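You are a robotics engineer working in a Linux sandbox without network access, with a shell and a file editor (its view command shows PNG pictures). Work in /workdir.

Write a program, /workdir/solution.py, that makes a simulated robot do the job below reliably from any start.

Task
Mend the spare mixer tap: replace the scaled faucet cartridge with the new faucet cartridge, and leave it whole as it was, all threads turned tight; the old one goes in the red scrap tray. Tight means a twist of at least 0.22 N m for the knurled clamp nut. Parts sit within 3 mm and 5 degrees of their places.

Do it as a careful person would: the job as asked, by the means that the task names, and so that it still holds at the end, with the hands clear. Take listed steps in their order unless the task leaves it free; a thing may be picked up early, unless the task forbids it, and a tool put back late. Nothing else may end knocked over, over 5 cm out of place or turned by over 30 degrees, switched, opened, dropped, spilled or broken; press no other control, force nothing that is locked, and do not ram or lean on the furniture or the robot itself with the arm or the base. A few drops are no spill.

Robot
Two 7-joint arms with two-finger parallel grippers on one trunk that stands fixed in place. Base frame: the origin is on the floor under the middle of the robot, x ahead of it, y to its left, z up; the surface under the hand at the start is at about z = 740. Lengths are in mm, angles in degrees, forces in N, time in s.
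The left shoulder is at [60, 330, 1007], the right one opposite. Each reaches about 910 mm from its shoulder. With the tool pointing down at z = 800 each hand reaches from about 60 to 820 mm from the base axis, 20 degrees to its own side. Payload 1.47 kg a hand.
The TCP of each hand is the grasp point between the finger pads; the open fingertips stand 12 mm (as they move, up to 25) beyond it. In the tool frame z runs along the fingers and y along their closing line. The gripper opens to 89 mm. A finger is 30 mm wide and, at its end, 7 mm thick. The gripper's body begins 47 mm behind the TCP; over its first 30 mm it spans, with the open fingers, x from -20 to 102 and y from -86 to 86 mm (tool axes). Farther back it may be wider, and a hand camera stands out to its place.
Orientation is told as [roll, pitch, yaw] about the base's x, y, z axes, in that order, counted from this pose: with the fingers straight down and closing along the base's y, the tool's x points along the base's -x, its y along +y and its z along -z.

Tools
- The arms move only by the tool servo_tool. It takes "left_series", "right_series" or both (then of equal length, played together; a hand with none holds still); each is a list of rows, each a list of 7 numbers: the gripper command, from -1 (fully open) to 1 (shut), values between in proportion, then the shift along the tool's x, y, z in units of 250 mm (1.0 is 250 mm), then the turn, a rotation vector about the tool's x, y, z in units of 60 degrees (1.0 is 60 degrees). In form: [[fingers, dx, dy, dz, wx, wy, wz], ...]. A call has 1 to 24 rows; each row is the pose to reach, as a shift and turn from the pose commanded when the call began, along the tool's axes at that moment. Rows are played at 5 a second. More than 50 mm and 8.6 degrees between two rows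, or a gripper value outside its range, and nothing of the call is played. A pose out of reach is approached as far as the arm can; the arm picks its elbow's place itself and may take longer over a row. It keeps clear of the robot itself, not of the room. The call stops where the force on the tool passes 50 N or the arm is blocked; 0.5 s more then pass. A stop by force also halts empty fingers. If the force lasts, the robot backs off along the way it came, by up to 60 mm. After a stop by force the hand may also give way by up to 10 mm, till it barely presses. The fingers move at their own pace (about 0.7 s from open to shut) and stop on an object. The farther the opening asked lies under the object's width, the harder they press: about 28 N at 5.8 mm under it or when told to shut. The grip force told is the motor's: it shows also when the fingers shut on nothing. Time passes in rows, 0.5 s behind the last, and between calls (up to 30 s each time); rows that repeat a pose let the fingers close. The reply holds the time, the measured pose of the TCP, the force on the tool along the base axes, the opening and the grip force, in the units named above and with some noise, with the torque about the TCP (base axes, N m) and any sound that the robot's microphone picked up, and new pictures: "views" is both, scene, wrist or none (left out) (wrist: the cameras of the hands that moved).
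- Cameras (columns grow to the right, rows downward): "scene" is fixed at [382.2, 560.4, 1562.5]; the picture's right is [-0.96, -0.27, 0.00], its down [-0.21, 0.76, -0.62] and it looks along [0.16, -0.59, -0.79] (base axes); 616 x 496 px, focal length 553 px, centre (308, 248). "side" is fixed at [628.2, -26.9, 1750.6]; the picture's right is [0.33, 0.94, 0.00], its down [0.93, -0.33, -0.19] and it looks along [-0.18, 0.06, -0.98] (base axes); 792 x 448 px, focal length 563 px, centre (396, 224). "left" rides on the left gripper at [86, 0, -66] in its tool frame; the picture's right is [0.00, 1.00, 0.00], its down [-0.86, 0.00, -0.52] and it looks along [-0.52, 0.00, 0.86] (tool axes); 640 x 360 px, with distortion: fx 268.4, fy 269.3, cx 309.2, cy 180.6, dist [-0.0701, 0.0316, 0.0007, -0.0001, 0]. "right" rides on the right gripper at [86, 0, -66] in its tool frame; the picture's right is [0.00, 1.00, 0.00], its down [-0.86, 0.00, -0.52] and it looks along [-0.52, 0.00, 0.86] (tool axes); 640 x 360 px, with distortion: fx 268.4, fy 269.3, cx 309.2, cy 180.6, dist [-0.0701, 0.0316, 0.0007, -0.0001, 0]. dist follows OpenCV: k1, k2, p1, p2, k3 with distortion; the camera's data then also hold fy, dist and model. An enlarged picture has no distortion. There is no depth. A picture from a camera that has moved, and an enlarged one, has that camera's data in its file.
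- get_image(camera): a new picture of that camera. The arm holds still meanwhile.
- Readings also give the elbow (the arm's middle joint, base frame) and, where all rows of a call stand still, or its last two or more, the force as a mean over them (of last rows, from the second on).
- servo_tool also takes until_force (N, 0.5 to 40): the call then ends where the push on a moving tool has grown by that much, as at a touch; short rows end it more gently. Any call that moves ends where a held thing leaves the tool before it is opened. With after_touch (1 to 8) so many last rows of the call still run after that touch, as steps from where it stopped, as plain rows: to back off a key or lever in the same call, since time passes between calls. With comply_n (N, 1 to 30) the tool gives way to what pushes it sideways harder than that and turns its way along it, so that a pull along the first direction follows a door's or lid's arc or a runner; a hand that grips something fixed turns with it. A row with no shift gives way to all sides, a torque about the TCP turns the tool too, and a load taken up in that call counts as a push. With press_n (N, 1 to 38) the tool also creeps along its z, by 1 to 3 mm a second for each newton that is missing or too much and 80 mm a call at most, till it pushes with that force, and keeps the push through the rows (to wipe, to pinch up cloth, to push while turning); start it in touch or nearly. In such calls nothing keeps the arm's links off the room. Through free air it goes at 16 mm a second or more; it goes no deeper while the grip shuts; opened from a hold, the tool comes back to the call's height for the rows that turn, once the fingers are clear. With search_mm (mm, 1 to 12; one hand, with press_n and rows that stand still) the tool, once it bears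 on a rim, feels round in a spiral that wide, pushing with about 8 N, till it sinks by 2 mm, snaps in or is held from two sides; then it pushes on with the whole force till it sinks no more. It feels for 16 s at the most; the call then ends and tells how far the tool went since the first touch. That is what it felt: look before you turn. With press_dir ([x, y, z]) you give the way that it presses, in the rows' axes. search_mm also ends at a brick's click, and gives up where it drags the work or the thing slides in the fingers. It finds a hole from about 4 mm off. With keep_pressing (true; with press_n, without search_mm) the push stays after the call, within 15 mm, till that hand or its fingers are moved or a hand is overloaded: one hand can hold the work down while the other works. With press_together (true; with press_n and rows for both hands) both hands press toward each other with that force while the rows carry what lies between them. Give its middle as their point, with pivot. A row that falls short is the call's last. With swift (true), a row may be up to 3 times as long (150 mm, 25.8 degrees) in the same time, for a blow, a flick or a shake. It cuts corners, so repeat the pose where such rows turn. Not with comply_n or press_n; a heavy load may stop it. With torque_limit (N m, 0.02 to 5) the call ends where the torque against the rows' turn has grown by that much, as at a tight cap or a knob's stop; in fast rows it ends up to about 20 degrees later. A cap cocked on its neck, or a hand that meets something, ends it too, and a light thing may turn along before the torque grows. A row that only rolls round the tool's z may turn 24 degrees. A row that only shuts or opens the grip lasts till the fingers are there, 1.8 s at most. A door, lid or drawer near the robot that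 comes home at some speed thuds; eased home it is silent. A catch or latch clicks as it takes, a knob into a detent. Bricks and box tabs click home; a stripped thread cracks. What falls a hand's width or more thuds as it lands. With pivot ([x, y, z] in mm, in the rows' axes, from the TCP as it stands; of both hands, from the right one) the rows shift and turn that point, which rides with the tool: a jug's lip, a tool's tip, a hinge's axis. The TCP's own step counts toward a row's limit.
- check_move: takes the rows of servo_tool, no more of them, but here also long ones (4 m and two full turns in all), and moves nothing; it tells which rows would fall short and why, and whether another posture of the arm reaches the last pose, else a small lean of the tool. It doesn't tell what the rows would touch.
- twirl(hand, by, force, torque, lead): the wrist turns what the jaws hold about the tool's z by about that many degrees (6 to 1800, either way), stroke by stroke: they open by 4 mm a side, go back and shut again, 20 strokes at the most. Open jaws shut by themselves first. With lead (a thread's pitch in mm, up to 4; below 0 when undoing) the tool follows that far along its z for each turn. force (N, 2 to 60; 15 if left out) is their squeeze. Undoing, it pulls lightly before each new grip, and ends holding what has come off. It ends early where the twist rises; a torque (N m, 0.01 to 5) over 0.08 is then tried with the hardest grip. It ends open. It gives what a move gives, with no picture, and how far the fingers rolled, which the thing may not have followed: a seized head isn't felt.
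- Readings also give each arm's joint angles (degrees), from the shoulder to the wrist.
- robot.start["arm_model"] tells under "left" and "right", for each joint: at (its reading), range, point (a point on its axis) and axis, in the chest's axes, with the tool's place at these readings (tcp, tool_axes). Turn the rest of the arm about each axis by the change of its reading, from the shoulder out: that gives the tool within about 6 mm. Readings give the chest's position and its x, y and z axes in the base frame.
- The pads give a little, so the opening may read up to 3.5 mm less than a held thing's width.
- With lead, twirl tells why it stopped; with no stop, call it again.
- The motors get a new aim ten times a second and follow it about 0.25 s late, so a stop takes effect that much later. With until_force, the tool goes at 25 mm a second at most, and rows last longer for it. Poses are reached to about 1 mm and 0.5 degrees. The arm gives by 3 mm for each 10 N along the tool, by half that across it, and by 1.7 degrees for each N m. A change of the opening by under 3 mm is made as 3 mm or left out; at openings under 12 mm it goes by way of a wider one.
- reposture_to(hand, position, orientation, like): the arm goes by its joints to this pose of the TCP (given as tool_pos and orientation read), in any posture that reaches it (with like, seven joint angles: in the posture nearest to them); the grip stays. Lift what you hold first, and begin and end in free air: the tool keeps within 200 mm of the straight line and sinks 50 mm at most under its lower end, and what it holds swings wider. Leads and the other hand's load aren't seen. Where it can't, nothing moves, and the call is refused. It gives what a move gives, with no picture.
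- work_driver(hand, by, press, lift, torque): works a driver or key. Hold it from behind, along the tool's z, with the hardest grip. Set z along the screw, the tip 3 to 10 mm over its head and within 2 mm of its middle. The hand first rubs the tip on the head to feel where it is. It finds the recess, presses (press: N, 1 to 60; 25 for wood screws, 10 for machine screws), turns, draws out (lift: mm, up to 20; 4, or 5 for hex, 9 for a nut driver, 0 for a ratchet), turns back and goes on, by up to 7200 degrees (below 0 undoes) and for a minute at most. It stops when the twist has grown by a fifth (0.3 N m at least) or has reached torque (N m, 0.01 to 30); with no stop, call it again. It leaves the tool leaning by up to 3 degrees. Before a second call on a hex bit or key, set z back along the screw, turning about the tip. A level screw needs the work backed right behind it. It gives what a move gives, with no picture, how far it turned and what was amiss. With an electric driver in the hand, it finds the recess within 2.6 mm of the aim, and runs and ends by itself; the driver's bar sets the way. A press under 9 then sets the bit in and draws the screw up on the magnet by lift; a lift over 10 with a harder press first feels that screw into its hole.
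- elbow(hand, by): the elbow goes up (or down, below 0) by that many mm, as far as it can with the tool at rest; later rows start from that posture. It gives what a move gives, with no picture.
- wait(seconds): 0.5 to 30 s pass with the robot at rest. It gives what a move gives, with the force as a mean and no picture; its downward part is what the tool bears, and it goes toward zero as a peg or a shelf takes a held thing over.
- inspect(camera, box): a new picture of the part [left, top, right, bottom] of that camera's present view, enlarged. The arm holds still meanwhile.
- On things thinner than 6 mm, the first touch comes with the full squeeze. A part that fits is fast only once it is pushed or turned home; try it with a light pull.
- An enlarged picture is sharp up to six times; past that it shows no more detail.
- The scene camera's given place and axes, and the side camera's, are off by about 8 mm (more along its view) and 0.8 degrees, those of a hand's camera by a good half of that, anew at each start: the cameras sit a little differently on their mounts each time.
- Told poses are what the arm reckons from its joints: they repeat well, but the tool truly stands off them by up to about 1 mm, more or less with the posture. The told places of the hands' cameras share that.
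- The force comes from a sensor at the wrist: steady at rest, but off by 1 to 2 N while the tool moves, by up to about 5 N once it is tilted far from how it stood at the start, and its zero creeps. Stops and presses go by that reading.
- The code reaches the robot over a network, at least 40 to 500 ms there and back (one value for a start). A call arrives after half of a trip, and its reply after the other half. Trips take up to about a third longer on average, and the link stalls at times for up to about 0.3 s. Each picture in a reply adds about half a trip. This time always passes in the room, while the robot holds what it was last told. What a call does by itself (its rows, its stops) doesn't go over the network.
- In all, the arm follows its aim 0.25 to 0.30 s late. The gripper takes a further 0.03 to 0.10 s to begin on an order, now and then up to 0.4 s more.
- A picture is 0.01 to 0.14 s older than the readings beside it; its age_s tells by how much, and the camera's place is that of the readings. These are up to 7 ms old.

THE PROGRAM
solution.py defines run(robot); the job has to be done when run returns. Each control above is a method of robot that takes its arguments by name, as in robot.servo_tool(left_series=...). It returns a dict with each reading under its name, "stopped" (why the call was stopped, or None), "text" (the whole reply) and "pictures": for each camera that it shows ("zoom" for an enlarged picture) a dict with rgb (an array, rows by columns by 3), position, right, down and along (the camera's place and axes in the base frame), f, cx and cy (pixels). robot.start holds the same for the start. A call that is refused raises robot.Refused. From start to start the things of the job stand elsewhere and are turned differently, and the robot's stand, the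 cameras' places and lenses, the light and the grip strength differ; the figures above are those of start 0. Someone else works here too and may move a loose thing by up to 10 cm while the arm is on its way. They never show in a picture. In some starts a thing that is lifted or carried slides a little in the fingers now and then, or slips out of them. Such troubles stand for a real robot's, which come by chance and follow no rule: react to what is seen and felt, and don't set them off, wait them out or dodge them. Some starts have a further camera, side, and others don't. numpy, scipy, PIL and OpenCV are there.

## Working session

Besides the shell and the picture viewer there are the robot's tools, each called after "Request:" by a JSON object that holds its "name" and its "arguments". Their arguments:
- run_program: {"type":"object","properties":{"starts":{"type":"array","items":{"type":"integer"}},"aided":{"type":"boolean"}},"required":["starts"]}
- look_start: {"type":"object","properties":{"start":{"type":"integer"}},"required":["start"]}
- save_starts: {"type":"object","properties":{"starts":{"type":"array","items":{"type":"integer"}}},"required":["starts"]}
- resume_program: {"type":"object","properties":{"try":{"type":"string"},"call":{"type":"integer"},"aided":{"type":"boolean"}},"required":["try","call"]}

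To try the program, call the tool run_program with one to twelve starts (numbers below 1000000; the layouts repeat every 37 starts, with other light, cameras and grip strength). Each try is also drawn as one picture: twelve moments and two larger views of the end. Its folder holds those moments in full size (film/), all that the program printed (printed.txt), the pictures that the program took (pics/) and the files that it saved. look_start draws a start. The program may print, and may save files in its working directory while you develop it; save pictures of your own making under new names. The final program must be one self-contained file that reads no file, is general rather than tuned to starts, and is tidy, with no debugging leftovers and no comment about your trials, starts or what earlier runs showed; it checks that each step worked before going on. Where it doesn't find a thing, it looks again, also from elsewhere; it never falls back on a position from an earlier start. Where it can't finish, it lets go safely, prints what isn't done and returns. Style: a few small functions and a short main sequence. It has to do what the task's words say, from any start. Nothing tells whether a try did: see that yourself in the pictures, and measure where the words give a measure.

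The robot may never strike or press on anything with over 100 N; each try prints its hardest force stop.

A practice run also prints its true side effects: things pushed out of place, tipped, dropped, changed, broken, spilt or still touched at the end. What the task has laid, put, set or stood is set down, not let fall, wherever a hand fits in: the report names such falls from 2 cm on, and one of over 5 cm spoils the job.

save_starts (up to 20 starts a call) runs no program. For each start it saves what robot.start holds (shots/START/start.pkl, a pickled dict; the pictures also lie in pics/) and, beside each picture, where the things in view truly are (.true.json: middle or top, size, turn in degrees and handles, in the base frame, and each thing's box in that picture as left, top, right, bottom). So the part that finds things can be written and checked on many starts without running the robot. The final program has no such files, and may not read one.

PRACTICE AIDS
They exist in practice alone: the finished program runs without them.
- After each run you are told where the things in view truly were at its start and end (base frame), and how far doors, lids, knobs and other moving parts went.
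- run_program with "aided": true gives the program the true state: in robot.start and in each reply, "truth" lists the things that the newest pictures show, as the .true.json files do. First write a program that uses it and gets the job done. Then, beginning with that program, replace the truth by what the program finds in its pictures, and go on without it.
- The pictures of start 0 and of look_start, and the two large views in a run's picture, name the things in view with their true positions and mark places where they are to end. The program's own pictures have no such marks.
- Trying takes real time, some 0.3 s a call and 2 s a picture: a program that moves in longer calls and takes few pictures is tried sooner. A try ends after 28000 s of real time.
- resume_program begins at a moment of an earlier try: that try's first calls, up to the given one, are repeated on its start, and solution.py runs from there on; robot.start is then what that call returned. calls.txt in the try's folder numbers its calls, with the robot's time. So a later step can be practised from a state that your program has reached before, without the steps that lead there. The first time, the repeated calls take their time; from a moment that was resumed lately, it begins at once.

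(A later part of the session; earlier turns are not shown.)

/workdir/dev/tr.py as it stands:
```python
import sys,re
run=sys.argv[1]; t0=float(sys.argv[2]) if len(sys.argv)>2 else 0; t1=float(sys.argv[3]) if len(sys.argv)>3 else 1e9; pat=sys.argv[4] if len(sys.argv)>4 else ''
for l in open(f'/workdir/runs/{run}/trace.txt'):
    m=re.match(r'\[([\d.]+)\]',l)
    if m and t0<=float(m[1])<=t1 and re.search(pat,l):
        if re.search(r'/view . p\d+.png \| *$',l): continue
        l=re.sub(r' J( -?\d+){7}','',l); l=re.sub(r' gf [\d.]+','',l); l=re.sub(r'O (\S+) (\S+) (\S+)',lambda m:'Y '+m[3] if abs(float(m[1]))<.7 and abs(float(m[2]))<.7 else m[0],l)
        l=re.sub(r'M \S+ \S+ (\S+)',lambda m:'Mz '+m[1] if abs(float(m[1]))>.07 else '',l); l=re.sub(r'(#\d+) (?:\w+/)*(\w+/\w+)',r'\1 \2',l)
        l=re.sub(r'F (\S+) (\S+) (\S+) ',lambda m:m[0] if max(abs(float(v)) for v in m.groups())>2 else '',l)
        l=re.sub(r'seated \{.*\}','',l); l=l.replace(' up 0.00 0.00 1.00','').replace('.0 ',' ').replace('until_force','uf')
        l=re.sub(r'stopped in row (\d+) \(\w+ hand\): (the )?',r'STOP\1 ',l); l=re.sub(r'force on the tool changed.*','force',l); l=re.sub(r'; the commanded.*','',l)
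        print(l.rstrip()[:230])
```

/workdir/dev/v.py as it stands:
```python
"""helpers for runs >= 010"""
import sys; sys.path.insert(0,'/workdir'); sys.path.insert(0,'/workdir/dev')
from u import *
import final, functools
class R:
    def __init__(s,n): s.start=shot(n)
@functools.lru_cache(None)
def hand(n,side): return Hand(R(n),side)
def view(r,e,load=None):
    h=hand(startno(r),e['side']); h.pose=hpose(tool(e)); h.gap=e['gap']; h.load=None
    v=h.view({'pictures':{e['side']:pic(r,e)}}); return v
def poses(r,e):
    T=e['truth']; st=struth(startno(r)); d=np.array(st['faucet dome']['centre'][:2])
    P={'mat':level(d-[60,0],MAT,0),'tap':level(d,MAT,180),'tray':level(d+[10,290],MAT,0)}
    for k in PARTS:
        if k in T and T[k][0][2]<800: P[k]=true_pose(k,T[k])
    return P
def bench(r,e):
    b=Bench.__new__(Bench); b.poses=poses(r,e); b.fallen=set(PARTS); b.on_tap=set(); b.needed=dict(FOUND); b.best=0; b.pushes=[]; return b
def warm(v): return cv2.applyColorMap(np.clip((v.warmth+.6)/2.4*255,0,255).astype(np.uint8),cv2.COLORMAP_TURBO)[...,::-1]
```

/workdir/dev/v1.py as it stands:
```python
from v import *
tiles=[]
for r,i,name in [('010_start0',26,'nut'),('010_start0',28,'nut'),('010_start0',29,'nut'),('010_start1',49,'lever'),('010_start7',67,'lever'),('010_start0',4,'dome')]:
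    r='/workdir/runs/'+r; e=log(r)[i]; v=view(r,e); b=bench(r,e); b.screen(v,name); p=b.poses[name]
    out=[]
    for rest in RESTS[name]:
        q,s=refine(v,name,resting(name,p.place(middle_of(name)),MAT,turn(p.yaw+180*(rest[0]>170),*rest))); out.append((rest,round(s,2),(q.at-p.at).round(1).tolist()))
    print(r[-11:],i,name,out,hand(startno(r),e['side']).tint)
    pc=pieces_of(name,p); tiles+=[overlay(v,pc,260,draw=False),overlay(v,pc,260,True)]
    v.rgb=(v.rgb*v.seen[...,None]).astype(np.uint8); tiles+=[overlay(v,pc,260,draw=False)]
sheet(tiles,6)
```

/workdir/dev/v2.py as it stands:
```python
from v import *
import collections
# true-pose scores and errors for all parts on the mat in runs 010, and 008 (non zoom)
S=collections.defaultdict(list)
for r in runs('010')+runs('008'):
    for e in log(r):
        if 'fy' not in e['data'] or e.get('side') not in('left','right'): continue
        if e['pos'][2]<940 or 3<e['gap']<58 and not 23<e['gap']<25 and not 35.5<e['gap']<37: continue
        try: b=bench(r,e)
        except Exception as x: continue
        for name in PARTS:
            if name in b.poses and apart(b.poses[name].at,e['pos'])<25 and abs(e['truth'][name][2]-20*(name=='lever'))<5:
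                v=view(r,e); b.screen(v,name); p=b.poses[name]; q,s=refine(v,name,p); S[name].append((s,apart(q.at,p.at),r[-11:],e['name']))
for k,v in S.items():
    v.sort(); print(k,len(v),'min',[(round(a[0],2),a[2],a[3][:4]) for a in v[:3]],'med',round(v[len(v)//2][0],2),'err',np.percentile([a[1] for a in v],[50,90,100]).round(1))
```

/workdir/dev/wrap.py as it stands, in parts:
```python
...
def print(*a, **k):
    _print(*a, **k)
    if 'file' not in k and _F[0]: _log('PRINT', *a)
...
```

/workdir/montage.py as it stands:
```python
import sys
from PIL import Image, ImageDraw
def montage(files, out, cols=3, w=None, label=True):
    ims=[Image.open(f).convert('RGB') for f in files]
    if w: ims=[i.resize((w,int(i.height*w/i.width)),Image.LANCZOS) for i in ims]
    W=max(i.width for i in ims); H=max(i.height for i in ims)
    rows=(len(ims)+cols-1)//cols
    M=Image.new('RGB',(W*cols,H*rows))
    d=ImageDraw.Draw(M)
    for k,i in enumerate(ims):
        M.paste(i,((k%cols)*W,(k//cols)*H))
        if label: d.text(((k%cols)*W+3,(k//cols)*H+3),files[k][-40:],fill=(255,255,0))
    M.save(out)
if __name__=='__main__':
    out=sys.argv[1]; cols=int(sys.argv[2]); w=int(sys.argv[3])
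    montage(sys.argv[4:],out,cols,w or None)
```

```bash
cd /workdir && python dev/tr.py 015_start1 0 700 ' tap:|spot tap' | cut -c1-220 | awk '!/spot tap/ || (NR%4==1)' | head -30; python dev/tr.py 015_start1 20 90 'PRINT|lever' | cut -c1-200 | head -20;  python dev/tr.py 015_start1 455 483 | cut -c1-200; python montage.py tmp/m.png 2 640 runs/015_start1/p029.png runs/015_start1/p030.png
```

```text
[0.0]   > spot tap True p-1 562.2 -175.2 748 yaw 179.8 s0.92
[90.7]   > spot tap True p5 558.8 -172.8 748 yaw -179.8 s0.97
[186.6] #99 unscrew/stroke r 13  P 559 -169.3 886.3 Y -12.8 F 2.1 1.3 0.3 Mz -0.36 gap 48.2 |  nut:558 -169 868 y39 t0 old:559 -169 868 y-88 t0 tap:524 -173 807 y-83 t0
[278.8]   > spot tap True p15 558.9 -172.1 748 yaw -172.8 s0.95
[458.1]   > spot tap True p25 558.5 -172.3 748 yaw -172.8 s0.96
[581.0]   > spot tap True p36 559.1 -172 748 yaw -172.8 s0.95
[31.3] #15 take_off/feel r 11 uf=25 P 558.9 -170.5 955.8 Y -0.4  gap 34.9 |  lever:524 -170 945 y-90 t0 heard: pop
[33.2] #16 rise/move r 2  P 558.8 -170.4 970.5 Y -0.4  gap 34.9 |  lever:524 -170 960 y-90 t0
[35.1] #17 travel/move r 6  P 537.5 -307.9 969.9 Y -15.4  gap 34.9 |  lever:504 -299 959 y-105 t0
[36.2] #18 travel/jaws r 1  P 537.7 -307.6 970.3 Y -15.4  gap 46.8 |  lever:510 -302 757 y-104 t20 heard: thud
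[37.2] PRINT DROPPED lever off across .4
[37.2] PRINT remove lever: staged
[38.7]   > spot lever True p2 544 -314.8 754 yaw 164.5 up -0.34 0.00 0.94 s0.82
[455.3] #244 press_home/press r 10 press_n=26 P 560.2 -167.8 910.2 Y 7.4 F -9.6 -1.9 26.2  gap 22.3 |  new:561 -169 868 y-83 t0 dome:559 -169 869 y-83 t0 heard: snap
[456.4] #245 press_home/back_off r 2  P 558.7 -169.8 919.1 Y 7.5  gap 24.1 |  STOP2 held thing left the tool
[458.1] #246 travel/move r 5  P 558.3 -168.9 969.7 Y -12.1  gap 24.1 |
[458.1]   > spot tap True p25 558.5 -172.3 748 yaw -172.8 s0.96
[460.2] #248 travel/move r 5  P 558.5 -169.2 970.4 Y 7.3  gap 24.1 |
[464.3] #249 feel_top/feel r 17 uf=4 P 558.3 -168.8 910.2 Y 7.3  gap 24.5 |  STOP17 force
[464.3]   > feel_top dome 0.1  axis 558.3 -169.1 748 yaw -172.8
[465.6] #250 rise/move r 3  P 557.9 -169.1 970 Y 7.3  gap 24.1 |
[467.9] #251 travel/move r 8  P 543.4 -314.8 970.1 Y -28.2  gap 24.1 |
[467.9]   > spot lever True p26 544.1 -315.1 754 yaw 164.5 up -0.34 0.00 0.94 s0.83
[471.9] #253 open_for/jaws r 1  P 543.5 -314.8 970.2 Y -28.2  gap 61.2 |
[474.2] #254 travel/stroke r 8  P 543.6 -315.3 970.7 Y 164  gap 61.2 |
[475.3] #255 travel/move r 2  P 535.5 -312.1 970.3 Y 164.7  gap 61.2 |
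[477.2] #256 travel/move r 6  P 535.9 -312.2 823.3 O -0.1 20.1 164.2  gap 61.2 |
[477.2]   > verify lever p27 543.3 -309.7 754 yaw 165.2 up -0.34 0.00 0.94
[477.2]   > turned_over lever False 543.3 -309.7 754 yaw 165.2 up -0.34 0.00 0.94
[478.6] #258 pick_up/move r 2  P 533.9 -307.4 824.2 O -0.1 20 165.4  gap 61.2 |
[481.9] #259 pick_up/feel r 12 uf=5 P 534.5 -307.2 783.1 O -0.2 20 165.5  gap 61.2 |  STOP12 force
[481.9] PRINT fit lever: the fingers met something
```

View /workdir/tmp/m.png

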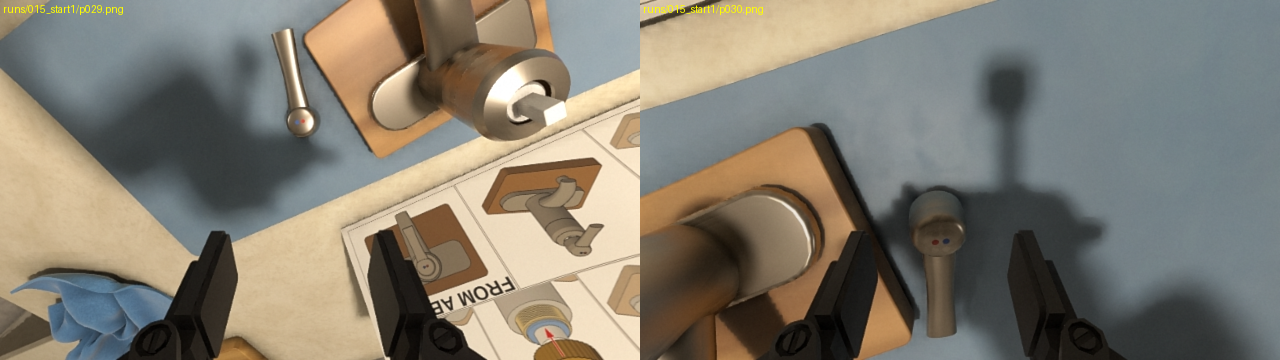

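```bash
cd /workdir && python dev/tr.py 015_start1 88 240 | cut -c1-215
```

```text
[88.4] #46 travel/unfold r 0  P 594.6 -161.8 1050.1 Y -12.6  gap 79.6 |
[90.7] #47 travel/move r 4  P 559 -170.5 969.5 Y -12.1  gap 79.6 |
[90.7]   > spot tap True p5 558.8 -172.8 748 yaw -179.8 s0.97
[92.4] #49 feel_top/jaws r 1  P 559 -170.6 969.7 Y -12.1  gap 33.8 |
[93.9] #50 travel/move r 4  P 559.7 -172.1 970.1 Y -0.1  gap 33.8 |
[98.8] #51 feel_top/feel r 21 uf=4 P 559.6 -171.6 896.2 Y -0.1  gap 33.8 |  STOP21 force
[98.8]   > feel_top nut 0.4  axis 559.6 -171.6 748 yaw -179.8
[99.9] #52 take_off/back_off r 2  P 560 -171.3 900.2 Y -0.1  gap 33.8 |
[101.2] #53 open_for/jaws r 1  P 559.9 -171.4 900.1 Y 0.4  gap 72.7 |
[102.9] #54 take_off/feel r 5 uf=5 P 559.5 -171.6 880.1 Y 0.4  gap 73.1 |
[104.7] #55 shut/jaws r 1  P 559.5 -169.9 880.5 Y 0.4 F 2.2 2.3 0.3  gap 47.2 |
[105.8] #56 grip/shut r 2  P 559.5 -169.9 880.5 Y 0.4 F -0.3 2.6 0.2  gap 47.2 |
[106.9] #57 grip/shut r 2  P 559.5 -169.9 880.5 Y 0.3  gap 47.2 |
[108.1] #58 open_for/jaws r 1  P 559.5 -169.9 880.5 Y 0.3  gap 72.7 |
[109.6] #59 grip/stroke r 4  P 559.9 -169.8 880.9 Y -90.1  gap 72.7 |
[110.9] #60 shut/jaws r 1  P 558.2 -170.1 880.4 Y -89.9 F -3.1 -0.9 0.3  gap 47.2 |
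[112.0] #61 grip/shut r 2  P 558.3 -170.1 880.4 Y -89.9 F -3.8 -0.7 0.8  gap 47.2 |
[113.1] #62 grip/shut r 2  P 558.2 -170.1 880.4 Y -89.9  gap 47.2 |
[114.2] #63 open_for/jaws r 1  P 557.5 -170.4 880.2 Y -89.9  gap 72.7 |
[117.0] #64 regrip/stroke r 10  P 557.8 -169.9 880.3 Y 47.8  gap 72.7 |
[118.8] #65 shut/jaws r 1  P 557.8 -170.5 880.5 Y 47.6  gap 49 |
[122.1] #66 unscrew/stroke r 13  P 557.3 -169.8 881.7 Y -11.9  gap 49 |  nut:558 -170 865 y-150 t0
[123.6] #67 open_for/jaws r 1  P 557.8 -170.8 882 Y -12  gap 73.1 |
[126.8] #68 regrip/stroke r 13  P 557.6 -169.7 881.3 Y 47.2  gap 73.1 |
[128.7] #69 shut/jaws r 1  P 558.1 -170.2 881.6 Y 47.4  gap 49 |
[131.9] #70 unscrew/stroke r 13  P 557.8 -170.2 882.9 Y -12.3  gap 49 |  nut:558 -170 866 y151 t0
[133.0] #71 open_for/jaws r 1  P 557.8 -170.2 882.9 Y -12.3  gap 73.1 |
[136.3] #72 regrip/stroke r 13  P 557.3 -170.3 883.1 Y 47.4  gap 73.1 |
[138.1] #73 shut/jaws r 1  P 557.7 -170.5 882.8 Y 47.6  gap 49 |
[141.6] #74 unscrew/stroke r 13  P 557.4 -169.9 883.9 Y -12.3  gap 49 |  nut:558 -170 867 y91 t0
[142.7] #75 open_for/jaws r 1  P 557.7 -170.4 884 Y -12.4  gap 73.1 |
[146.0] #76 regrip/stroke r 13  P 557.5 -170.1 883.9 Y 47.5  gap 73.1 |
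[147.8] #77 shut/jaws r 1  P 558 -170.5 883.9 Y 47.7  gap 49 |
[151.2] #78 unscrew/stroke r 13  P 557.9 -170.2 884.8 Y -12.3  gap 49 |  nut:558 -170 868 y31 t0
[152.5] #79 take_off/unscrew r 3  P 557.7 -170 888 Y -12.2  gap 49 |  nut:558 -170 871 y31 t0
[154.3] #80 take_off/feel r 11 uf=25 P 557.7 -169.6 909.5 Y -12.1 Mz 0.16 gap 10.8 |  nut:558 -170 868 y30 t0 old:559 -169 868 y-98 t0 STOP6 held thing left the tool
[155.8] #81 open_for/jaws r 1  P 557.9 -170 909.5 Y -11.9  gap 72.7 |  old:560 -169 868 y-97 t0
[155.8] PRINT remove nut: the fingers are empty
[157.1] #82 travel/move r 3  P 557.4 -169.5 970.1 Y -12.4  gap 72.7 |
[157.1]   > spot tap True p6 558.6 -172.8 748 yaw -179.8 s0.97
[158.8] #84 feel_top/jaws r 1  P 557.6 -169.6 969.8 Y -12.4  gap 33.8 |
[160.3] #85 travel/move r 4  P 558.1 -170.6 970.4 Y 0.4  gap 33.8 |
[165.0] #86 feel_top/feel r 21 uf=4 P 558.8 -169.4 900.6 Y 0.3  gap 33.8 |  STOP20 force
[165.0]   > feel_top nut 4.8  axis 558.2 -170.1 748 yaw -179.8
[166.1] #87 take_off/back_off r 2  P 558.5 -169.5 904.2 Y 0.3  gap 33.8 |
[167.4] #88 open_for/jaws r 1  P 558.7 -169.5 904.3 Y 0.3  gap 72.7 |
[169.1] #89 take_off/feel r 5 uf=5 P 557.3 -170.2 885.1 Y 0.3  gap 72.7 |
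[170.9] #90 shut/jaws r 1  P 557.3 -170.2 885.3 Y 0.4 F -1.2 2.4 0.3  gap 47.2 |  old:560 -170 868 y-97 t0
[172.0] #91 grip/shut r 2  P 557.3 -170.1 885.3 Y 0.3 F -3.5 0.3 1.2  gap 47.2 |
[173.1] #92 open_for/jaws r 1  P 558.4 -169.6 885.4 Y 0.3  gap 72.7 |
[174.6] #93 grip/stroke r 4  P 557.9 -169.3 885.3 Y -89.9  gap 72.7 |
[175.9] #94 shut/jaws r 1  P 558.4 -169.3 885.4 Y -89.7 F 2.5 1.4 0.2  gap 47.2 |
[177.0] #95 grip/shut r 2  P 558.5 -169.3 885.3 Y -89.7  gap 47.2 |
[178.3] #96 open_for/jaws r 1  P 558.5 -169.3 885.4 Y -89.7  gap 72.7 |
[181.0] #97 regrip/stroke r 10  P 558.7 -169.9 884.4 Y 47.5  gap 72.7 |
[182.8] #98 shut/jaws r 1  P 558.6 -170 884.6 Y 47.7  gap 49 |
[186.6] #99 unscrew/stroke r 13  P 559 -169.3 886.3 Y -12.8 F 2.1 1.3 0.3 Mz -0.36 gap 48.2 |  nut:558 -169 868 y39 t0 old:559 -169 868 y-88 t0 tap:524 -173 807 y-83 t0
[187.9] #100 take_off/unscrew r 3  P 558.1 -169.6 889.1 Y -12.2  gap 48.2 |  nut:557 -169 871 y39 t0
[190.9] #101 take_off/feel r 11 uf=25 P 558.4 -169.8 929.4 Y -12.3  gap 48.2 |  nut:558 -170 911 y39 t0
[192.9] #102 rise/move r 3  P 558.3 -169.9 969.7 Y -12.3  gap 48.2 |  nut:558 -170 951 y39 t0
[195.4] #103 travel/move r 9  P 490.7 -393 970.3 Y -38.1  gap 47.9 |  nut:490 -393 952 y18 t0
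[197.1] #104 travel/move r 5  P 489.4 -393.4 843.5 Y -38.6  gap 47.9 |  nut:489 -393 825 y18 t0
[201.8] #105 put_down/feel r 22 uf=4 P 489.8 -393.2 774.4 Y -38.6  gap 47.9 |  nut:489 -393 756 y18 t0 STOP20 force
[203.1] #106 open_for/jaws r 1  P 489.8 -393.2 774.4 Y -38.6  gap 72.4 |
[205.3] #107 travel/move r 8  P 490.5 -393.3 970.2 Y -38.6  gap 72.4 |
[205.3]   > spot nut True p7 488.1 -396.1 748 yaw -128.4 s0.73
[207.4] #109 travel/unfold r 0  P 593.5 -157.2 1049.8 Y -12.1  gap 72.4 |
[208.9] #110 travel/move r 4  P 557.8 -170.2 970 Y -12  gap 72.4 |
[208.9]   > spot tap True p8 558.7 -172.2 748 yaw -172.8 s0.96
[210.9] #112 feel_top/jaws r 1  P 557.9 -170 970 Y -11.9  gap 0 |
[212.6] #113 travel/move r 5  P 559.2 -169.5 969.8 Y 7.1  gap 0 |
[215.9] #114 feel_top/feel r 13 uf=4 P 558.6 -169.4 928.4 Y 7  gap 0 |  STOP13 force
[215.9]   > feel_top old -0.1  axis 558.5 -169.3 748 yaw -172.8
[217.0] #115 take_off/back_off r 2  P 558.4 -169.2 932.7 Y 7  gap 0 |
[218.3] #116 open_for/jaws r 1  P 558.5 -169.1 932.6 Y 7  gap 36 |
[220.2] #117 take_off/feel r 6 uf=5 P 558.3 -169.1 909.4 Y 7  gap 36 |
[221.5] #118 shut/jaws r 1  P 558.3 -169.1 909.5 Y 7  gap 10.1 |  old:559 -169 868 y-82 t0
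[222.8] #119 open_for/jaws r 1  P 558.3 -169.1 909.5 Y 7  gap 36 |
[224.3] #120 grip/stroke r 4  P 558.2 -168.6 909.3 Y -83.2  gap 36 |
[225.6] #121 shut/jaws r 1  P 558.3 -169.1 909.2 Y -83  gap 10.1 |  old:560 -169 868 y-82 t0
[228.2] #122 take_off/feel r 10 uf=25 P 558.3 -169.2 949.1 Y -83  gap 10.1 |  old:559 -169 908 y-82 t0
[229.3] #123 rise/move r 2  P 558.4 -169.2 970.5 Y -83  gap 10.1 |  old:560 -169 929 y-82 t0
[230.8] #124 travel/stroke r 4  P 558.2 -169.4 970.5 Y -12.2  gap 10.1 |  old:559 -168 929 y-12 t0
[233.7] #125 travel/move r 11  P 568 120.1 969.8 Y 11.4  gap 10.1 |  old:568 122 929 y12 t0
[233.7] #126 look/view r p009.png |  old:568 121 929 y12 t0
[233.7]   > spot tray True p9 569.6 118.2 748 yaw 0.8 s0.86
[235.6] #127 travel/move r 4  P 569.8 117.3 899.7 Y 11.4  gap 10.1 |  old:569 119 858 y12 t0
```

```bash
cd /workdir && grep -h -E '#(78|79|80|86|98|99|100) ' runs/015_start1/trace.txt | cut -c1-330; echo; for d in runs/01[0-5]_start*; do [ -f $d/trace.txt ] && grep -H 'unscrew/stroke' $d/trace.txt | awk -v d=$d '{for(i=1;i<=NF;i++) if($i=="M") s=s" "$(i+3)} END{print d, s}'; done | awk '{n=NF-1; m=0; for(i=2;i<=NF;i++) if($i>m||-$i>m) m=($i>0?$i:-$i); if(n!=4||m>0.12) print}'; grep -l 'remove nut: the fingers' runs/*/trace.txt
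```

```text
[151.2] #78 lay_aside/take_off/unscrew/stroke r 13  P 557.9 -170.2 884.8 O 0.0 0.1 -12.3 F -0.8 -0.3 0.8 M 0.05 -0.12 0.01 gap 49.0 gf 28.0 J 12 15 6 112 -2 53 -149 |  nut:558.0 -170.0 868.0 y31 t0
[152.5] #79 remove/lay_aside/take_off/unscrew r 3  P 557.7 -170.0 888.0 O 0.0 0.1 -12.2 F -0.4 -0.2 -0.7 M 0.02 -0.06 0.00 gap 49.0 gf 27.8 J 12 15 6 112 -2 54 -149 |  nut:558.0 -170.0 871.0 y31 t0
[154.3] #80 remove/lay_aside/take_off/feel r 11 until_force=25 P 557.7 -169.6 909.5 O 0.1 0.0 -12.1 F -0.4 1.2 0.5 M 0.00 -0.03 0.16 gap 10.8 gf 27.6 J 12 13 6 110 -2 56 -149 |  nut:558.0 -170.0 868.0 y30 t0 old:559.0 -169.0 868.0 y-98 t0 stopped in row 6 (right hand): the held thing left the tool; the commanded pose is now the 
[165.0] #86 lay_aside/take_off/feel_top/feel r 21 until_force=4 P 558.8 -169.4 900.6 O 0.0 0.1 0.3 F -0.4 0.0 1.2 M -0.02 -0.04 0.01 gap 33.8 gf 0.1 J 11 14 8 110 -2 56 -161 |  stopped in row 20 (right hand): the force on the tool changed by as much as was asked; the commanded pose now lies on the row's li
[182.8] #98 unscrew/regrip/shut/jaws r 1  P 558.6 -170.0 884.6 O 0.3 0.0 47.7 F -0.5 0.2 0.4 M -0.03 -0.06 0.01 gap 49.0 gf 27.7 J 44 17 -29 112 10 54 143 | 
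[186.6] #99 lay_aside/take_off/unscrew/stroke r 13  P 559.0 -169.3 886.3 O 0.0 0.1 -12.8 F 2.1 1.3 0.3 M -0.05 -0.07 -0.36 gap 48.2 gf 27.4 J 11 15 8 111 -2 53 -148 |  nut:558.0 -169.0 868.0 y39 t0 old:559.0 -169.0 868.0 y-88 t0 tap:524.0 -173.0 807.0 y-83 t0
[187.9] #100 remove/lay_aside/take_off/unscrew r 3  P 558.1 -169.6 889.1 O 0.0 0.1 -12.2 F -0.4 0.2 -0.5 M -0.02 -0.09 0.00 gap 48.2 gf 27.3 J 11 15 8 112 -2 54 -148 |  nut:557.0 -169.0 871.0 y39 t0

runs/011_start14 
runs/011_start19 
runs/012_start12 
runs/012_start19 
runs/012_start2 
runs/012_start5  0.01 0.04 0.01 0.01 -0.16 -0.21
runs/012_start8 
runs/013_start6 
runs/013_start7 
runs/015_start1  0.02 0.03 0.04 0.01 -0.36
runs/013_start4/trace.txt
runs/015_start1/trace.txt
```

```bash
cd /workdir && python dev/tr.py 012_start5 0 9999 'unscrew|PRINT|feel_top nut|take_off/feel' | cut -c1-200 | head -50; echo; python dev/tr.py 013_start4 0 9999 'unscrew/stroke|take_off/unscrew|PRINT|feel_top nut|take_off/feel' | cut -c1-200 | head -20; grep -h 'take_off/unscrew r\|take_off/unscrew l' runs/01*/trace.txt | awk '{for(i=1;i<=NF;i++) if($i=="F") printf "%s ",$(i+3)}'
```

```text
[12.0] PRINT EXPERIMENT lever across .3
[14.2] #6 feel_top/jaws r 1  P 613.1 -120.1 970.3 Y -9.2  gap 0 |
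[15.4] #7 travel/move r 3  P 609.6 -118.9 970.1 Y -0.3  gap 0 |
[18.1] #8 feel_top/feel r 10 uf=4 P 609.4 -118.6 940.4 Y -0.4  gap 0 |  STOP10 force
[22.3] #11 take_off/feel r 7 uf=5 P 608.8 -119.6 915.5 Y 0  gap 61.3 |
[26.1] #13 take_off/feel r 10 uf=25 P 609.3 -119.1 956.6 Y 0  gap 34.8 |  lever:575 -119 945 y-90 t0 heard: pop
[29.3] PRINT remove lever: the fingers are empty
[105.5] PRINT _right lever: the fingers are empty
[260.6] PRINT _right lever: the fingers are empty
[284.6] PRINT _right lever: the fingers are empty
[314.6] PRINT _right lever: the fingers are empty
[339.8] PRINT _right lever: the fingers are empty
[389.6] PRINT RECOVERED lever
[389.6] PRINT EXPERIMENT dome rise 1
[398.2] #188 feel_top/jaws r 1  P 609.2 -119.7 970 Y -9  gap 24 |
[399.4] #189 travel/move r 3  P 609 -119.1 970 Y 0.1  gap 24 |
[403.4] #190 feel_top/feel r 17 uf=4 P 609.2 -118.6 910.4 Y 0.1  gap 24 |  STOP17 force
[408.6] #193 take_off/feel r 10 uf=5 P 608.9 -118.2 877.4 Y 0.1  gap 79.7 |
[418.5] #199 take_off/feel r 11 uf=25 P 608.1 -118.6 917.3 Y -90.2  gap 54 |  dome:608 -119 909 y-90 t0 old:609 -120 868 y-90 t0 heard: pop
[422.8] PRINT DROPPED
[422.8] PRINT remove dome: staged
[468.6] PRINT remove dome: cannot see the dome
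[476.2] #237 feel_top/jaws r 1  P 607.6 -120 970.1 Y -9.3  gap 24 |
[477.4] #238 travel/move r 3  P 608.7 -119.4 970.2 Y 0.4  gap 24 |
[481.3] #239 feel_top/feel r 17 uf=4 P 607.9 -118.8 911.5 Y 0.3  gap 24 |  STOP17 force
[486.1] #242 take_off/feel r 10 uf=5 P 608.1 -119 877.2 Y 0.4  gap 79.9 |
[496.2] #248 take_off/feel r 10 uf=25 P 608.3 -119.9 917.7 Y -89.8  gap 54 |  dome:608 -120 910 y-90 t0
[549.9] PRINT RECOVERED dome
[549.9] PRINT EXPERIMENT nut rise 1
[555.3] #281 feel_top/jaws r 1  P 607.8 -120.1 970 Y -9  gap 34.3 |
[556.5] #282 travel/move r 3  P 607.6 -118.8 969.9 Y -0.3  gap 34.3 |
[561.4] #283 feel_top/feel r 21 uf=4 P 608.5 -119.7 896.2 Y -0.3  gap 34.3 |  STOP21 force
[561.4]   > feel_top nut 0.4  axis 608 -119.5 748 yaw 180.0
[565.1] #286 take_off/feel r 5 uf=5 P 608.3 -119.9 880.1 Y -0.1  gap 73.2 |
[578.1] #295 regrip/stroke r 10  P 607.7 -120.3 880.2 Y 50.6  gap 72.9 |
[579.9] #296 shut/jaws r 1  P 607.6 -120.3 880.1 Y 50.9  gap 48.9 |
[583.0] #297 unscrew/stroke r 13  P 607.5 -120.2 881.3 Y -8.9  gap 48.9 |  nut:608 -120 865 y-150 t0
[587.5] #299 regrip/stroke r 13  P 607.8 -120 881.8 Y 50.7  gap 73.2 |
[589.2] #300 shut/jaws r 1  P 607.9 -120.1 881.7 Y 50.8  gap 48.9 |
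[592.4] #301 unscrew/stroke r 13  P 607.9 -120.3 883.1 Y -9.1  gap 48.9 |  nut:608 -120 866 y149 t0
[596.8] #303 regrip/stroke r 13  P 608.4 -120.9 883 Y 50.5  gap 73.2 |
[598.5] #304 shut/jaws r 1  P 608 -119.9 882.8 Y 50.8  gap 48.9 |
[601.7] #305 unscrew/stroke r 13  P 607.9 -120.2 884.3 Y -9.2  gap 48.3 |  nut:608 -120 867 y89 t0
[605.9] #307 regrip/stroke r 13  P 608.2 -120.6 884.3 Y 50.9  gap 73.2 |
[607.6] #308 shut/jaws r 1  P 607.7 -120.1 884.2 Y 51  gap 48.3 |
[610.8] #309 unscrew/stroke r 13  P 607.6 -120.4 885.1 Y -9  gap 48.3 |  nut:607 -120 868 y29 t0
[612.0] #310 take_off/unscrew r 3  P 607.7 -120.5 887.9 Y -9.2  gap 48.3 |  nut:607 -120 871 y28 t0
[614.6] #311 take_off/feel r 10 uf=25 P 607.7 -119.9 928.1 Y -9.1  gap 48.3 |  nut:608 -120 911 y28 t0
[618.6] PRINT DROPPED
[618.6] PRINT remove nut: staged

[0.0] PRINT PLAN ['dome off across .5', 'lever on across 1']
[12.1] #6 feel_top/jaws r 1  P 665.1 -68.7 969.6 Y -7  gap 0 |
[13.3] #7 travel/move r 3  P 660 -67.8 970.7 Y 0.3  gap 0 |
[16.0] #8 feel_top/feel r 10 uf=4 P 659.4 -68.2 940.1 Y 0.3  gap 0 |  STOP10 force
[20.4] #11 take_off/feel r 8 uf=5 P 659.7 -67.5 915.2 Y 0.3  gap 61.2 |
[26.4] #15 take_off/feel r 10 uf=25 P 659.6 -68.9 955.7 Y 0.2  gap 34.6 |  lever:624 -69 945 y-90 t1 heard: pop
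[45.4] #25 feel_top/jaws r 1  P 660.3 -68.1 970.2 Y -6.6  gap 23.4 |
[46.6] #26 travel/move r 3  P 659.3 -68 970.1 Y 0.2  gap 23.4 |
[50.6] #27 feel_top/feel r 17 uf=4 P 659.9 -67.8 910.6 Y 0.2  gap 24.1 |  STOP17 force
[55.7] #30 take_off/feel r 10 uf=5 P 659.6 -68.1 877 Y 0.2  gap 80.1 |
[66.3] #37 take_off/feel r 10 uf=25 P 657.3 -68 916.1 Y -89.9  gap 53.9 |  dome:657 -68 907 y-90 t0 old:659 -70 868 y-90 t0 heard: pop
[74.3] PRINT DROPPED dome off across .5
[74.3] PRINT remove dome: staged
[79.7] #47 feel_top/jaws r 1  P 658.8 -68.2 970.5 Y -6.7  gap 33.9 |
[80.9] #48 travel/move r 3  P 658.2 -68.7 969.8 Y -0.1  gap 33.9 |
[85.7] #49 feel_top/feel r 21 uf=4 P 657.5 -67.9 896.2 Y -0.1  gap 33.9 |  STOP21 force
[85.7]   > feel_top nut 0.4  axis 657.9 -68.1 748 yaw 180.0
[89.5] #52 take_off/feel r 5 uf=5 P 658.3 -67.5 880.5 Y -0.1  gap 72.8 |
[102.5] #61 regrip/stroke r 10  P 657.3 -68.9 880.8 Y 53.4  gap 72.8 |
[105.3] #63 regrip/shut r 2  P 658.1 -69.8 881 Y 53.6  gap 48.3 |
-0.8 -0.2 -1.1 -0.9 -0.8 -1.1 -0.8 -0.4 0.0 -0.3 -1.1 -0.8 -0.6 -1.0 -1.1 -1.1 -0.5 -0.9 -0.8 -1.2 -0.5 -3.0 0.1 -0.7 -1.2 -0.9 -0.9 -0.7 -0.6 -0.9 -0.5 -1.3 -0.8 -0.7 -0.8 -0.9 -1.1 -0.7 -0.9 -1.1 -0.8 -0.5 -0.9 -0.7 -0.8 -0.9 -1.0 -0.7 -1.0 -1.1 -1.3 -1.1 -0.7 -0.7 -0.5 -0.8 -0.6 -1.1 -1.0 -1.3 -1.1 -0.7 -1.0 -0.5 -0.6 
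```

```bash
cd /workdir && python dev/tr.py 012_start5 618 9999 | cut -c1-200 | head -50; echo; python dev/tr.py 013_start4 125 260 'unscrew/stroke|take_off/unscrew|PRINT|feel_top nut|take_off/feel' | cut -c1-200 | head -20; grep -n 'take_off/unscrew' runs/01*/trace.txt | grep ' -3.0 M' | cut -c1-250
```

```text
[618.6] #314 rise/jaws r 1  P 608 -120.3 969.9 Y -9.2  gap 0 |
[618.6] PRINT DROPPED
[618.6] PRINT remove nut: staged
[618.6]   > spot nut False p58
[620.8] #316 travel/move r 4  P 640.9 -200.1 970.6 Y -17  gap 0 |
[620.8]   > spot nut False p59
[623.5] #318 travel/move r 8  P 639.4 0.2 969.3 Y -0.6  gap 0 |
[623.5]   > spot nut False p60
[627.0] #320 travel/move r 10  P 461.1 -200.5 969.8 Y -11.9  gap 0 |
[627.0]   > spot nut False p61
[629.2] #322 travel/unfold r 0  P 491.5 26.7 1049.9 Y 9.5  gap 0 |
[630.6] #323 travel/move r 4  P 460.7 -1 969.9 Y 9.4  gap 0 |
[630.6]   > spot nut False p62
[634.7] #325 travel/move r 15  P 640.9 -399.1 972.2 Y -36.7  gap 0 |
[634.7]   > spot nut False p63
[637.1] #327 travel/move r 7  P 459.2 -399.7 970.5 Y -39.7  gap 0 |
[637.1]   > spot nut False p64
[639.8] #329 park/move r 7  P 300.4 -419.2 1020.4 Y -45.2  gap 0 |
[641.9] #330 travel/unfold l 0  P 606.4 206.7 1049.2 Y 17.1  gap 60.5 |
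[643.2] #331 travel/move l 4  P 639.7 201.2 970.5 Y 17.7  gap 60.5 |
[643.2]   > spot nut False p65
[646.2] #333 travel/move l 7  P 460.1 199.5 969.3 Y 12.1  gap 60.5 |
[646.2]   > spot nut False p66
[649.9] #335 travel/unfold l 0  P 616.3 396.4 1050.1 Y 36.7  gap 60.5 |
[652.1] #336 travel/move l 4  P 639.4 400.5 970.1 Y 36.7  gap 60.5 |
[652.1]   > spot nut False p67
[654.5] #338 travel/move l 7  P 460.1 399.2 969.6 Y 40.3  gap 60.5 |
[654.5]   > spot nut False p68
[654.5] PRINT remove nut: cannot see the nut
[657.2] #340 park/move l 7  P 300.2 420 1020 Y 44.8  gap 60.5 |
[660.0] #341 travel/unfold r 0  P 582.9 -130.6 1049.8 Y -9.2  gap 0 |
[662.2] #342 travel/move r 4  P 607.7 -119.9 970.3 Y -9.2  gap 0 |
[662.2]   > spot tap True p69 609.5 -119.2 748 yaw 180 s0.95
[663.8] #344 feel_top/jaws r 1  P 607.8 -120.2 970.4 Y -9.2  gap 34 |
[665.0] #345 travel/move r 3  P 607.8 -120.8 970.4 Y 0.1  gap 34 |
[669.5] #346 feel_top/feel r 21 uf=4 P 607.6 -120.6 900.5 Y 0  gap 34 |  STOP20 force
[669.5]   > feel_top nut 4.7  axis 607.7 -120.7 748 yaw 180.0
[670.5] #347 take_off/back_off r 2  P 607.7 -120.7 904.5 Y 0  gap 34 |
[671.7] #348 open_for/jaws r 1  P 607.7 -120.7 904.5 Y 0  gap 72.9 |
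[673.3] #349 take_off/feel r 5 uf=5 P 607.6 -120.7 884.8 Y 0  gap 72.9 |
[675.0] #350 shut/jaws r 1  P 607.6 -120.2 885.2 Y 0.1 F -0.3 2.7 0.2  gap 48.3 |
[676.0] #351 grip/shut r 2  P 607.6 -120.2 885.2 Y 0.1  gap 48.3 |
[677.2] #352 open_for/jaws r 1  P 607.5 -120.2 885.1 Y 0.1  gap 72.9 |
[678.8] #353 grip/stroke r 4  P 607.7 -120.1 885 Y -90  gap 72.9 |
[680.4] #354 shut/jaws r 1  P 607.9 -119.8 885 Y -89.8  gap 48.3 |
[681.4] #355 open_for/jaws r 1  P 607.9 -119.8 885 Y -89.8  gap 72.9 |
[684.1] #356 regrip/stroke r 10  P 607.9 -120.2 884.6 Y 50.9  gap 72.9 |
[685.8] #357 shut/jaws r 1  P 608 -120.2 885.4 Y 51  gap 48.1 |
[690.0] #358 unscrew/stroke r 13  P 607.6 -118.6 886.5 Y -9.2 F -0.6 2.5 0.1 Mz -0.16 gap 48.9 |  nut:607 -119 868 y31 t0 old:608 -119 868 y-85 t0 tap:572 -121 807 y-85 t0
[691.2] #359 take_off/unscrew r 3  P 607.6 -118.6 886.6 Y -9.2 F 0.9 3.2 -3 Mz -0.15 gap 48.9 |  tap:572 -122 807 y-85 t0

[127.5] #72 unscrew/stroke r 13  P 657.9 -69.5 884.8 Y -6.2  gap 47.9 |  nut:658 -70 867 y88 t0
[131.9] #74 regrip/stroke r 13  P 658.2 -70 884.4 Y 53.2  gap 72.8 |
[136.8] #76 unscrew/stroke r 13  P 658.3 -69.4 885.4 Y -6.3  gap 47.9 |  nut:658 -69 868 y28 t0
[138.0] #77 take_off/unscrew r 3  P 658.1 -69.4 888.1 Y -6.6  gap 47.9 |  nut:658 -69 871 y28 t0
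[139.9] #78 take_off/feel r 10 uf=25 P 658.1 -69.6 915.7 Y -6.6  gap 10.1 |  nut:658 -70 868 y23 t0 old:659 -69 868 y-97 t0 STOP7 held thing left the tool
[139.9] PRINT remove nut: the fingers are empty
[142.4] #81 feel_top/jaws r 1  P 658.2 -69.4 969.8 Y -6.6  gap 33.9 |  nut:757 -94 756 y107 t169 old:810 -134 759 y-51 t100 heard: thud
[143.6] #82 travel/move r 3  P 669.4 -73.3 970.6 Y 0.1  gap 33.9 |  nut:755 -94 756 y108 t180 old:794 -103 757 y-51 t90
[148.4] #83 feel_top/feel r 21 uf=4 P 669.6 -73.1 890.5 Y 0.1 F -0.6 -0.5 2.6  gap 33.9 |
[148.4] PRINT remove nut: it is not on the tap
[199.7] PRINT remove nut: cannot see the nut
[207.7] #120 travel/move r 3  P 670 -74 969.5 Y 0.2  gap 33.9 |
[212.5] #121 feel_top/feel r 21 uf=4 P 669.6 -73.2 890.7 Y 0.2 F -0.6 -0.4 2.3  gap 33.9 |
[212.5] PRINT remove nut: it is not on the tap
runs/012_start5/trace.txt:463:[691.2] #359 remove/lay_aside/take_off/unscrew r 3  P 607.6 -118.6 886.6 O 0.3 0.3 -9.2 F 0.9 3.2 -3.0 M 0.11 -0.09 -0.15 gap 48.9 gf 27.2 J 18 27 3 95 -1 59 -149 |  tap:572.0 -122.0 807.0 y-85 t0
```

```bash
cd /workdir && python dev/tr.py 012_start5 690 9999 | cut -c1-200 | head -30; grep -n 'screw_on\|tighten' runs/015_start1/trace.txt | python -c "
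import sys,re
for l in sys.stdin:
    print(re.sub(r' J( -?\d+){7}','',l.rstrip())[:230])" | grep -v 'jaws\|regrip/stroke\|regrip/move' | head -30
```

```text
[690.0] #358 unscrew/stroke r 13  P 607.6 -118.6 886.5 Y -9.2 F -0.6 2.5 0.1 Mz -0.16 gap 48.9 |  nut:607 -119 868 y31 t0 old:608 -119 868 y-85 t0 tap:572 -121 807 y-85 t0
[691.2] #359 take_off/unscrew r 3  P 607.6 -118.6 886.6 Y -9.2 F 0.9 3.2 -3 Mz -0.15 gap 48.9 |  tap:572 -122 807 y-85 t0
[692.0] #360 take_off/unscrew r 1  P 607.6 -118.6 886.5 Y -9.1 F -0.5 2.7 0.1 Mz -0.15 gap 48.9 |
[693.0] #361 open_for/jaws r 1  P 607.9 -119.8 886.6 Y -9.1  gap 73.2 |
[696.2] #362 regrip/stroke r 13  P 607.8 -120.9 885.9 Y 50.7  gap 73.2 |
[697.2] #363 regrip/move r 2  P 608.2 -118.9 886.6 Y 51  gap 73.2 |
[699.0] #364 shut/jaws r 1  P 607.5 -118 886.7 Y 51.1 F -0.8 2.7 0  gap 48.9 |
[702.7] #365 unscrew/stroke r 13  P 608.5 -118.5 888.5 Y -9.2 Mz -0.21 gap 48.9 |  nut:607 -118 868 y35 t0 dome:480 78 764 y105 t0 old:608 -118 868 y-81 t0 tap:572 -124 807 y-80 t0
[703.9] #366 take_off/unscrew r 3  P 608 -119.1 890.6 Y -8.9  gap 48.9 |  nut:606 -119 870 y36 t0
[706.5] #367 take_off/feel r 10 uf=25 P 607.8 -119.1 930.9 Y -8.9  gap 48.9 |  nut:606 -119 911 y36 t1
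[708.3] #368 rise/move r 3  P 607.1 -118.7 970.4 Y -8.9  gap 48.9 |  nut:606 -119 950 y36 t1
[711.3] #369 travel/move r 12  P 559.9 -442.1 968.9 Y -42.4  gap 48.9 |  nut:559 -441 948 y3 t1
[712.9] #370 travel/move r 5  P 560 -441.7 843 Y -42.9  gap 48.9 |  nut:559 -441 823 y2 t1
[717.3] #371 put_down/feel r 22 uf=4 P 560.6 -441.6 776.4 Y -42.9  gap 48.9 |  nut:559 -441 756 y2 t0 STOP19 force
[718.3] #372 open_for/jaws r 1  P 560.5 -441.6 776.4 Y -42.9  gap 73.2 |
[720.5] #373 travel/move r 8  P 559.9 -441.3 970.6 Y -42.4  gap 73.2 |
[720.5]   > spot nut True p70 560.6 -439.9 748 yaw -132.6 s0.70
[720.5]   > spot nut True p71 560.5 -440 748 yaw 0 s0.69
[723.9] #376 travel/move r 6  P 560.2 -440 817 Y -44.8  gap 73.2 |
[723.9]   > verify nut p72 559.1 -438.8 748 yaw 0.0
[725.6] #378 turned_over/jaws r 1  P 560.5 -439.9 817.2 Y -44.8  gap 0 |
[728.1] #379 turned_over/feel r 10 uf=4 P 559 -439.8 788.5 Y -44.8  gap 0 |  STOP10 force
[729.1] #380 turned_over/move r 2  P 560.7 -439.7 817.3 Y -44.8  gap 0 |
[729.1]   > turned_over nut False 559.1 -438.8 748 yaw 0.0
[730.5] #381 open_for/jaws r 1  P 560.8 -439.7 817.3 Y -44.8  gap 73.2 |
[731.5] #382 pick_up/move r 2  P 559.1 -438.7 817.8 Y -45.3  gap 73.2 |
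[734.5] #383 pick_up/feel r 12 uf=5 P 559.1 -438.9 773 Y -45.3  gap 73.2 |
[734.5]   > verify nut p73 558.4 -437.8 748 yaw 0.0
[735.8] #385 pick_up/move r 2  P 558.4 -437.5 772.9 Y -44.8  gap 73.2 |
[737.5] #386 shut/jaws r 1  P 558.3 -437.9 772.9 Y -44.9  gap 48.9 |  nut:560 -440 756 y2 t0
219:[337.7] #184 fit/screw_on/back_off r 2  P 558.0 -168.3 904.1 O 0.0 0.2 7.2 F -0.6 0.1 0.5 M -0.02 -0.11 0.01 gap 33.8 gf 0.0 |
221:[340.7] #186 fit/screw_on/feel r 5 until_force=5 P 558.9 -169.1 885.1 O 0.0 0.2 7.2 F -0.7 0.1 0.3 M -0.03 -0.10 0.01 gap 72.7 gf 0.1 |
224:[347.1] #189 fit/screw_on/stroke r 13 press_n=4 P 559.0 -168.8 883.9 O 0.1 0.0 47.7 F -3.0 1.6 4.6 M -0.01 -0.03 0.04 gap 47.5 gf 27.9 |  nut:559.0 -169.0 867.0 y-163 t0
229:[358.2] #194 fit/screw_on/stroke r 13 torque_limit=0.5 P 558.8 -168.9 882.7 O 0.1 -0.1 47.9 F -1.1 0.7 0.3 M -0.14 -0.24 0.04 gap 47.5 gf 27.4 |  nut:559.0 -169.0 865.0 y-103 t0
233:[367.9] #198 fit/screw_on/stroke r 13 torque_limit=0.5 P 558.8 -169.0 881.5 O -0.1 -0.1 47.6 F -1.0 -0.1 1.8 M 0.30 0.46 -0.01 gap 47.5 gf 27.1 |  nut:559.0 -169.0 864.0 y-43 t0
237:[379.6] #202 fit/screw_on/stroke r 24 torque_limit=0.15 P 558.3 -169.1 880.3 O -0.1 0.0 -161.8 F -0.3 0.0 0.4 M 0.13 0.00 -0.03 gap 47.5 gf 27.9 |  nut:559.0 -169.0 864.0 y167 t0
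238:[381.8] #203 fit/screw_on/stroke r 24 torque_limit=0.15 P 558.3 -168.8 880.2 O -0.1 0.0 158.4 F -0.3 0.7 1.0 M 0.19 -0.06 -0.05 gap 47.5 gf 27.4 |  nut:559.0 -169.0 863.0 y127 t0 stopped in row 8 (right hand): the torque grew 
239:[383.3] #204 fit/screw_on/tighten r 4  P 558.3 -168.8 880.2 O -0.1 0.1 156.4 F -0.4 -0.1 0.6 M 0.08 -0.09 0.03 gap 47.5 gf 27.3 |  nut:559.0 -169.0 863.0 y125 t0
240:[384.8] #205 fit/screw_on/tighten r 4  P 558.3 -168.7 880.2 O -0.1 0.1 154.0 F -0.5 0.1 0.8 M -0.18 -0.13 0.11 gap 47.5 gf 27.8 |  nut:559.0 -169.0 863.0 y123 t0 old:570.0 119.0 788.0 y12 t0
241:[386.3] #206 fit/screw_on/tighten r 4  P 558.3 -168.7 880.2 O -0.1 0.1 152.0 F -0.6 0.1 0.9 M 0.06 -0.09 0.47 gap 47.5 gf 27.4 |  nut:559.0 -169.0 863.0 y121 t0
```

```bash
cd /workdir && grep -n 'torque_limit' v1.py v2.py exp*.py lib.py 2>/dev/null | cut -c1-200 | head; grep -h 'press_n=.*torque_limit\|torque_limit=.*press_n' runs/*/trace.txt runs/*/printed.txt runs/*/calls.txt 2>/dev/null | head -5 | cut -c1-260; for d in runs/014_start* runs/015_start*; do grep -h 'shut/jaws' $d/trace.txt | grep -o 'gf [0-9.]*' | sort | tail -1; done | tr '\n' ' '
```

```text
v1.py:283:            tight = w.roll(lo, tag='screw', press_n=4, torque_limit=0.15)
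v1.py:286:                tight = w.roll(w.yaw - 100, per=6, tag='screw', press_n=4, torque_limit=0.12)
v2.py:327:                if w.roll(w.yaw - by, rise=-by / 240, per=6.5, tag='screw', torque_limit=0.15): tight = w.moment[2] > 0.1
gf 28.4 gf 28.2 gf 28.4 gf 26.2 gf 28.7 gf 28.3 gf 28.4 gf 28.5 gf 28.2 gf 28.6 gf 28.5 gf 28.4 gf 28.3 gf 28.4 gf 28.1 gf 28.7 gf 28.3 gf 28.7 gf 28.4 gf 28.4 gf 27.9 gf 28.4 gf 28.7 gf 28.3 
```

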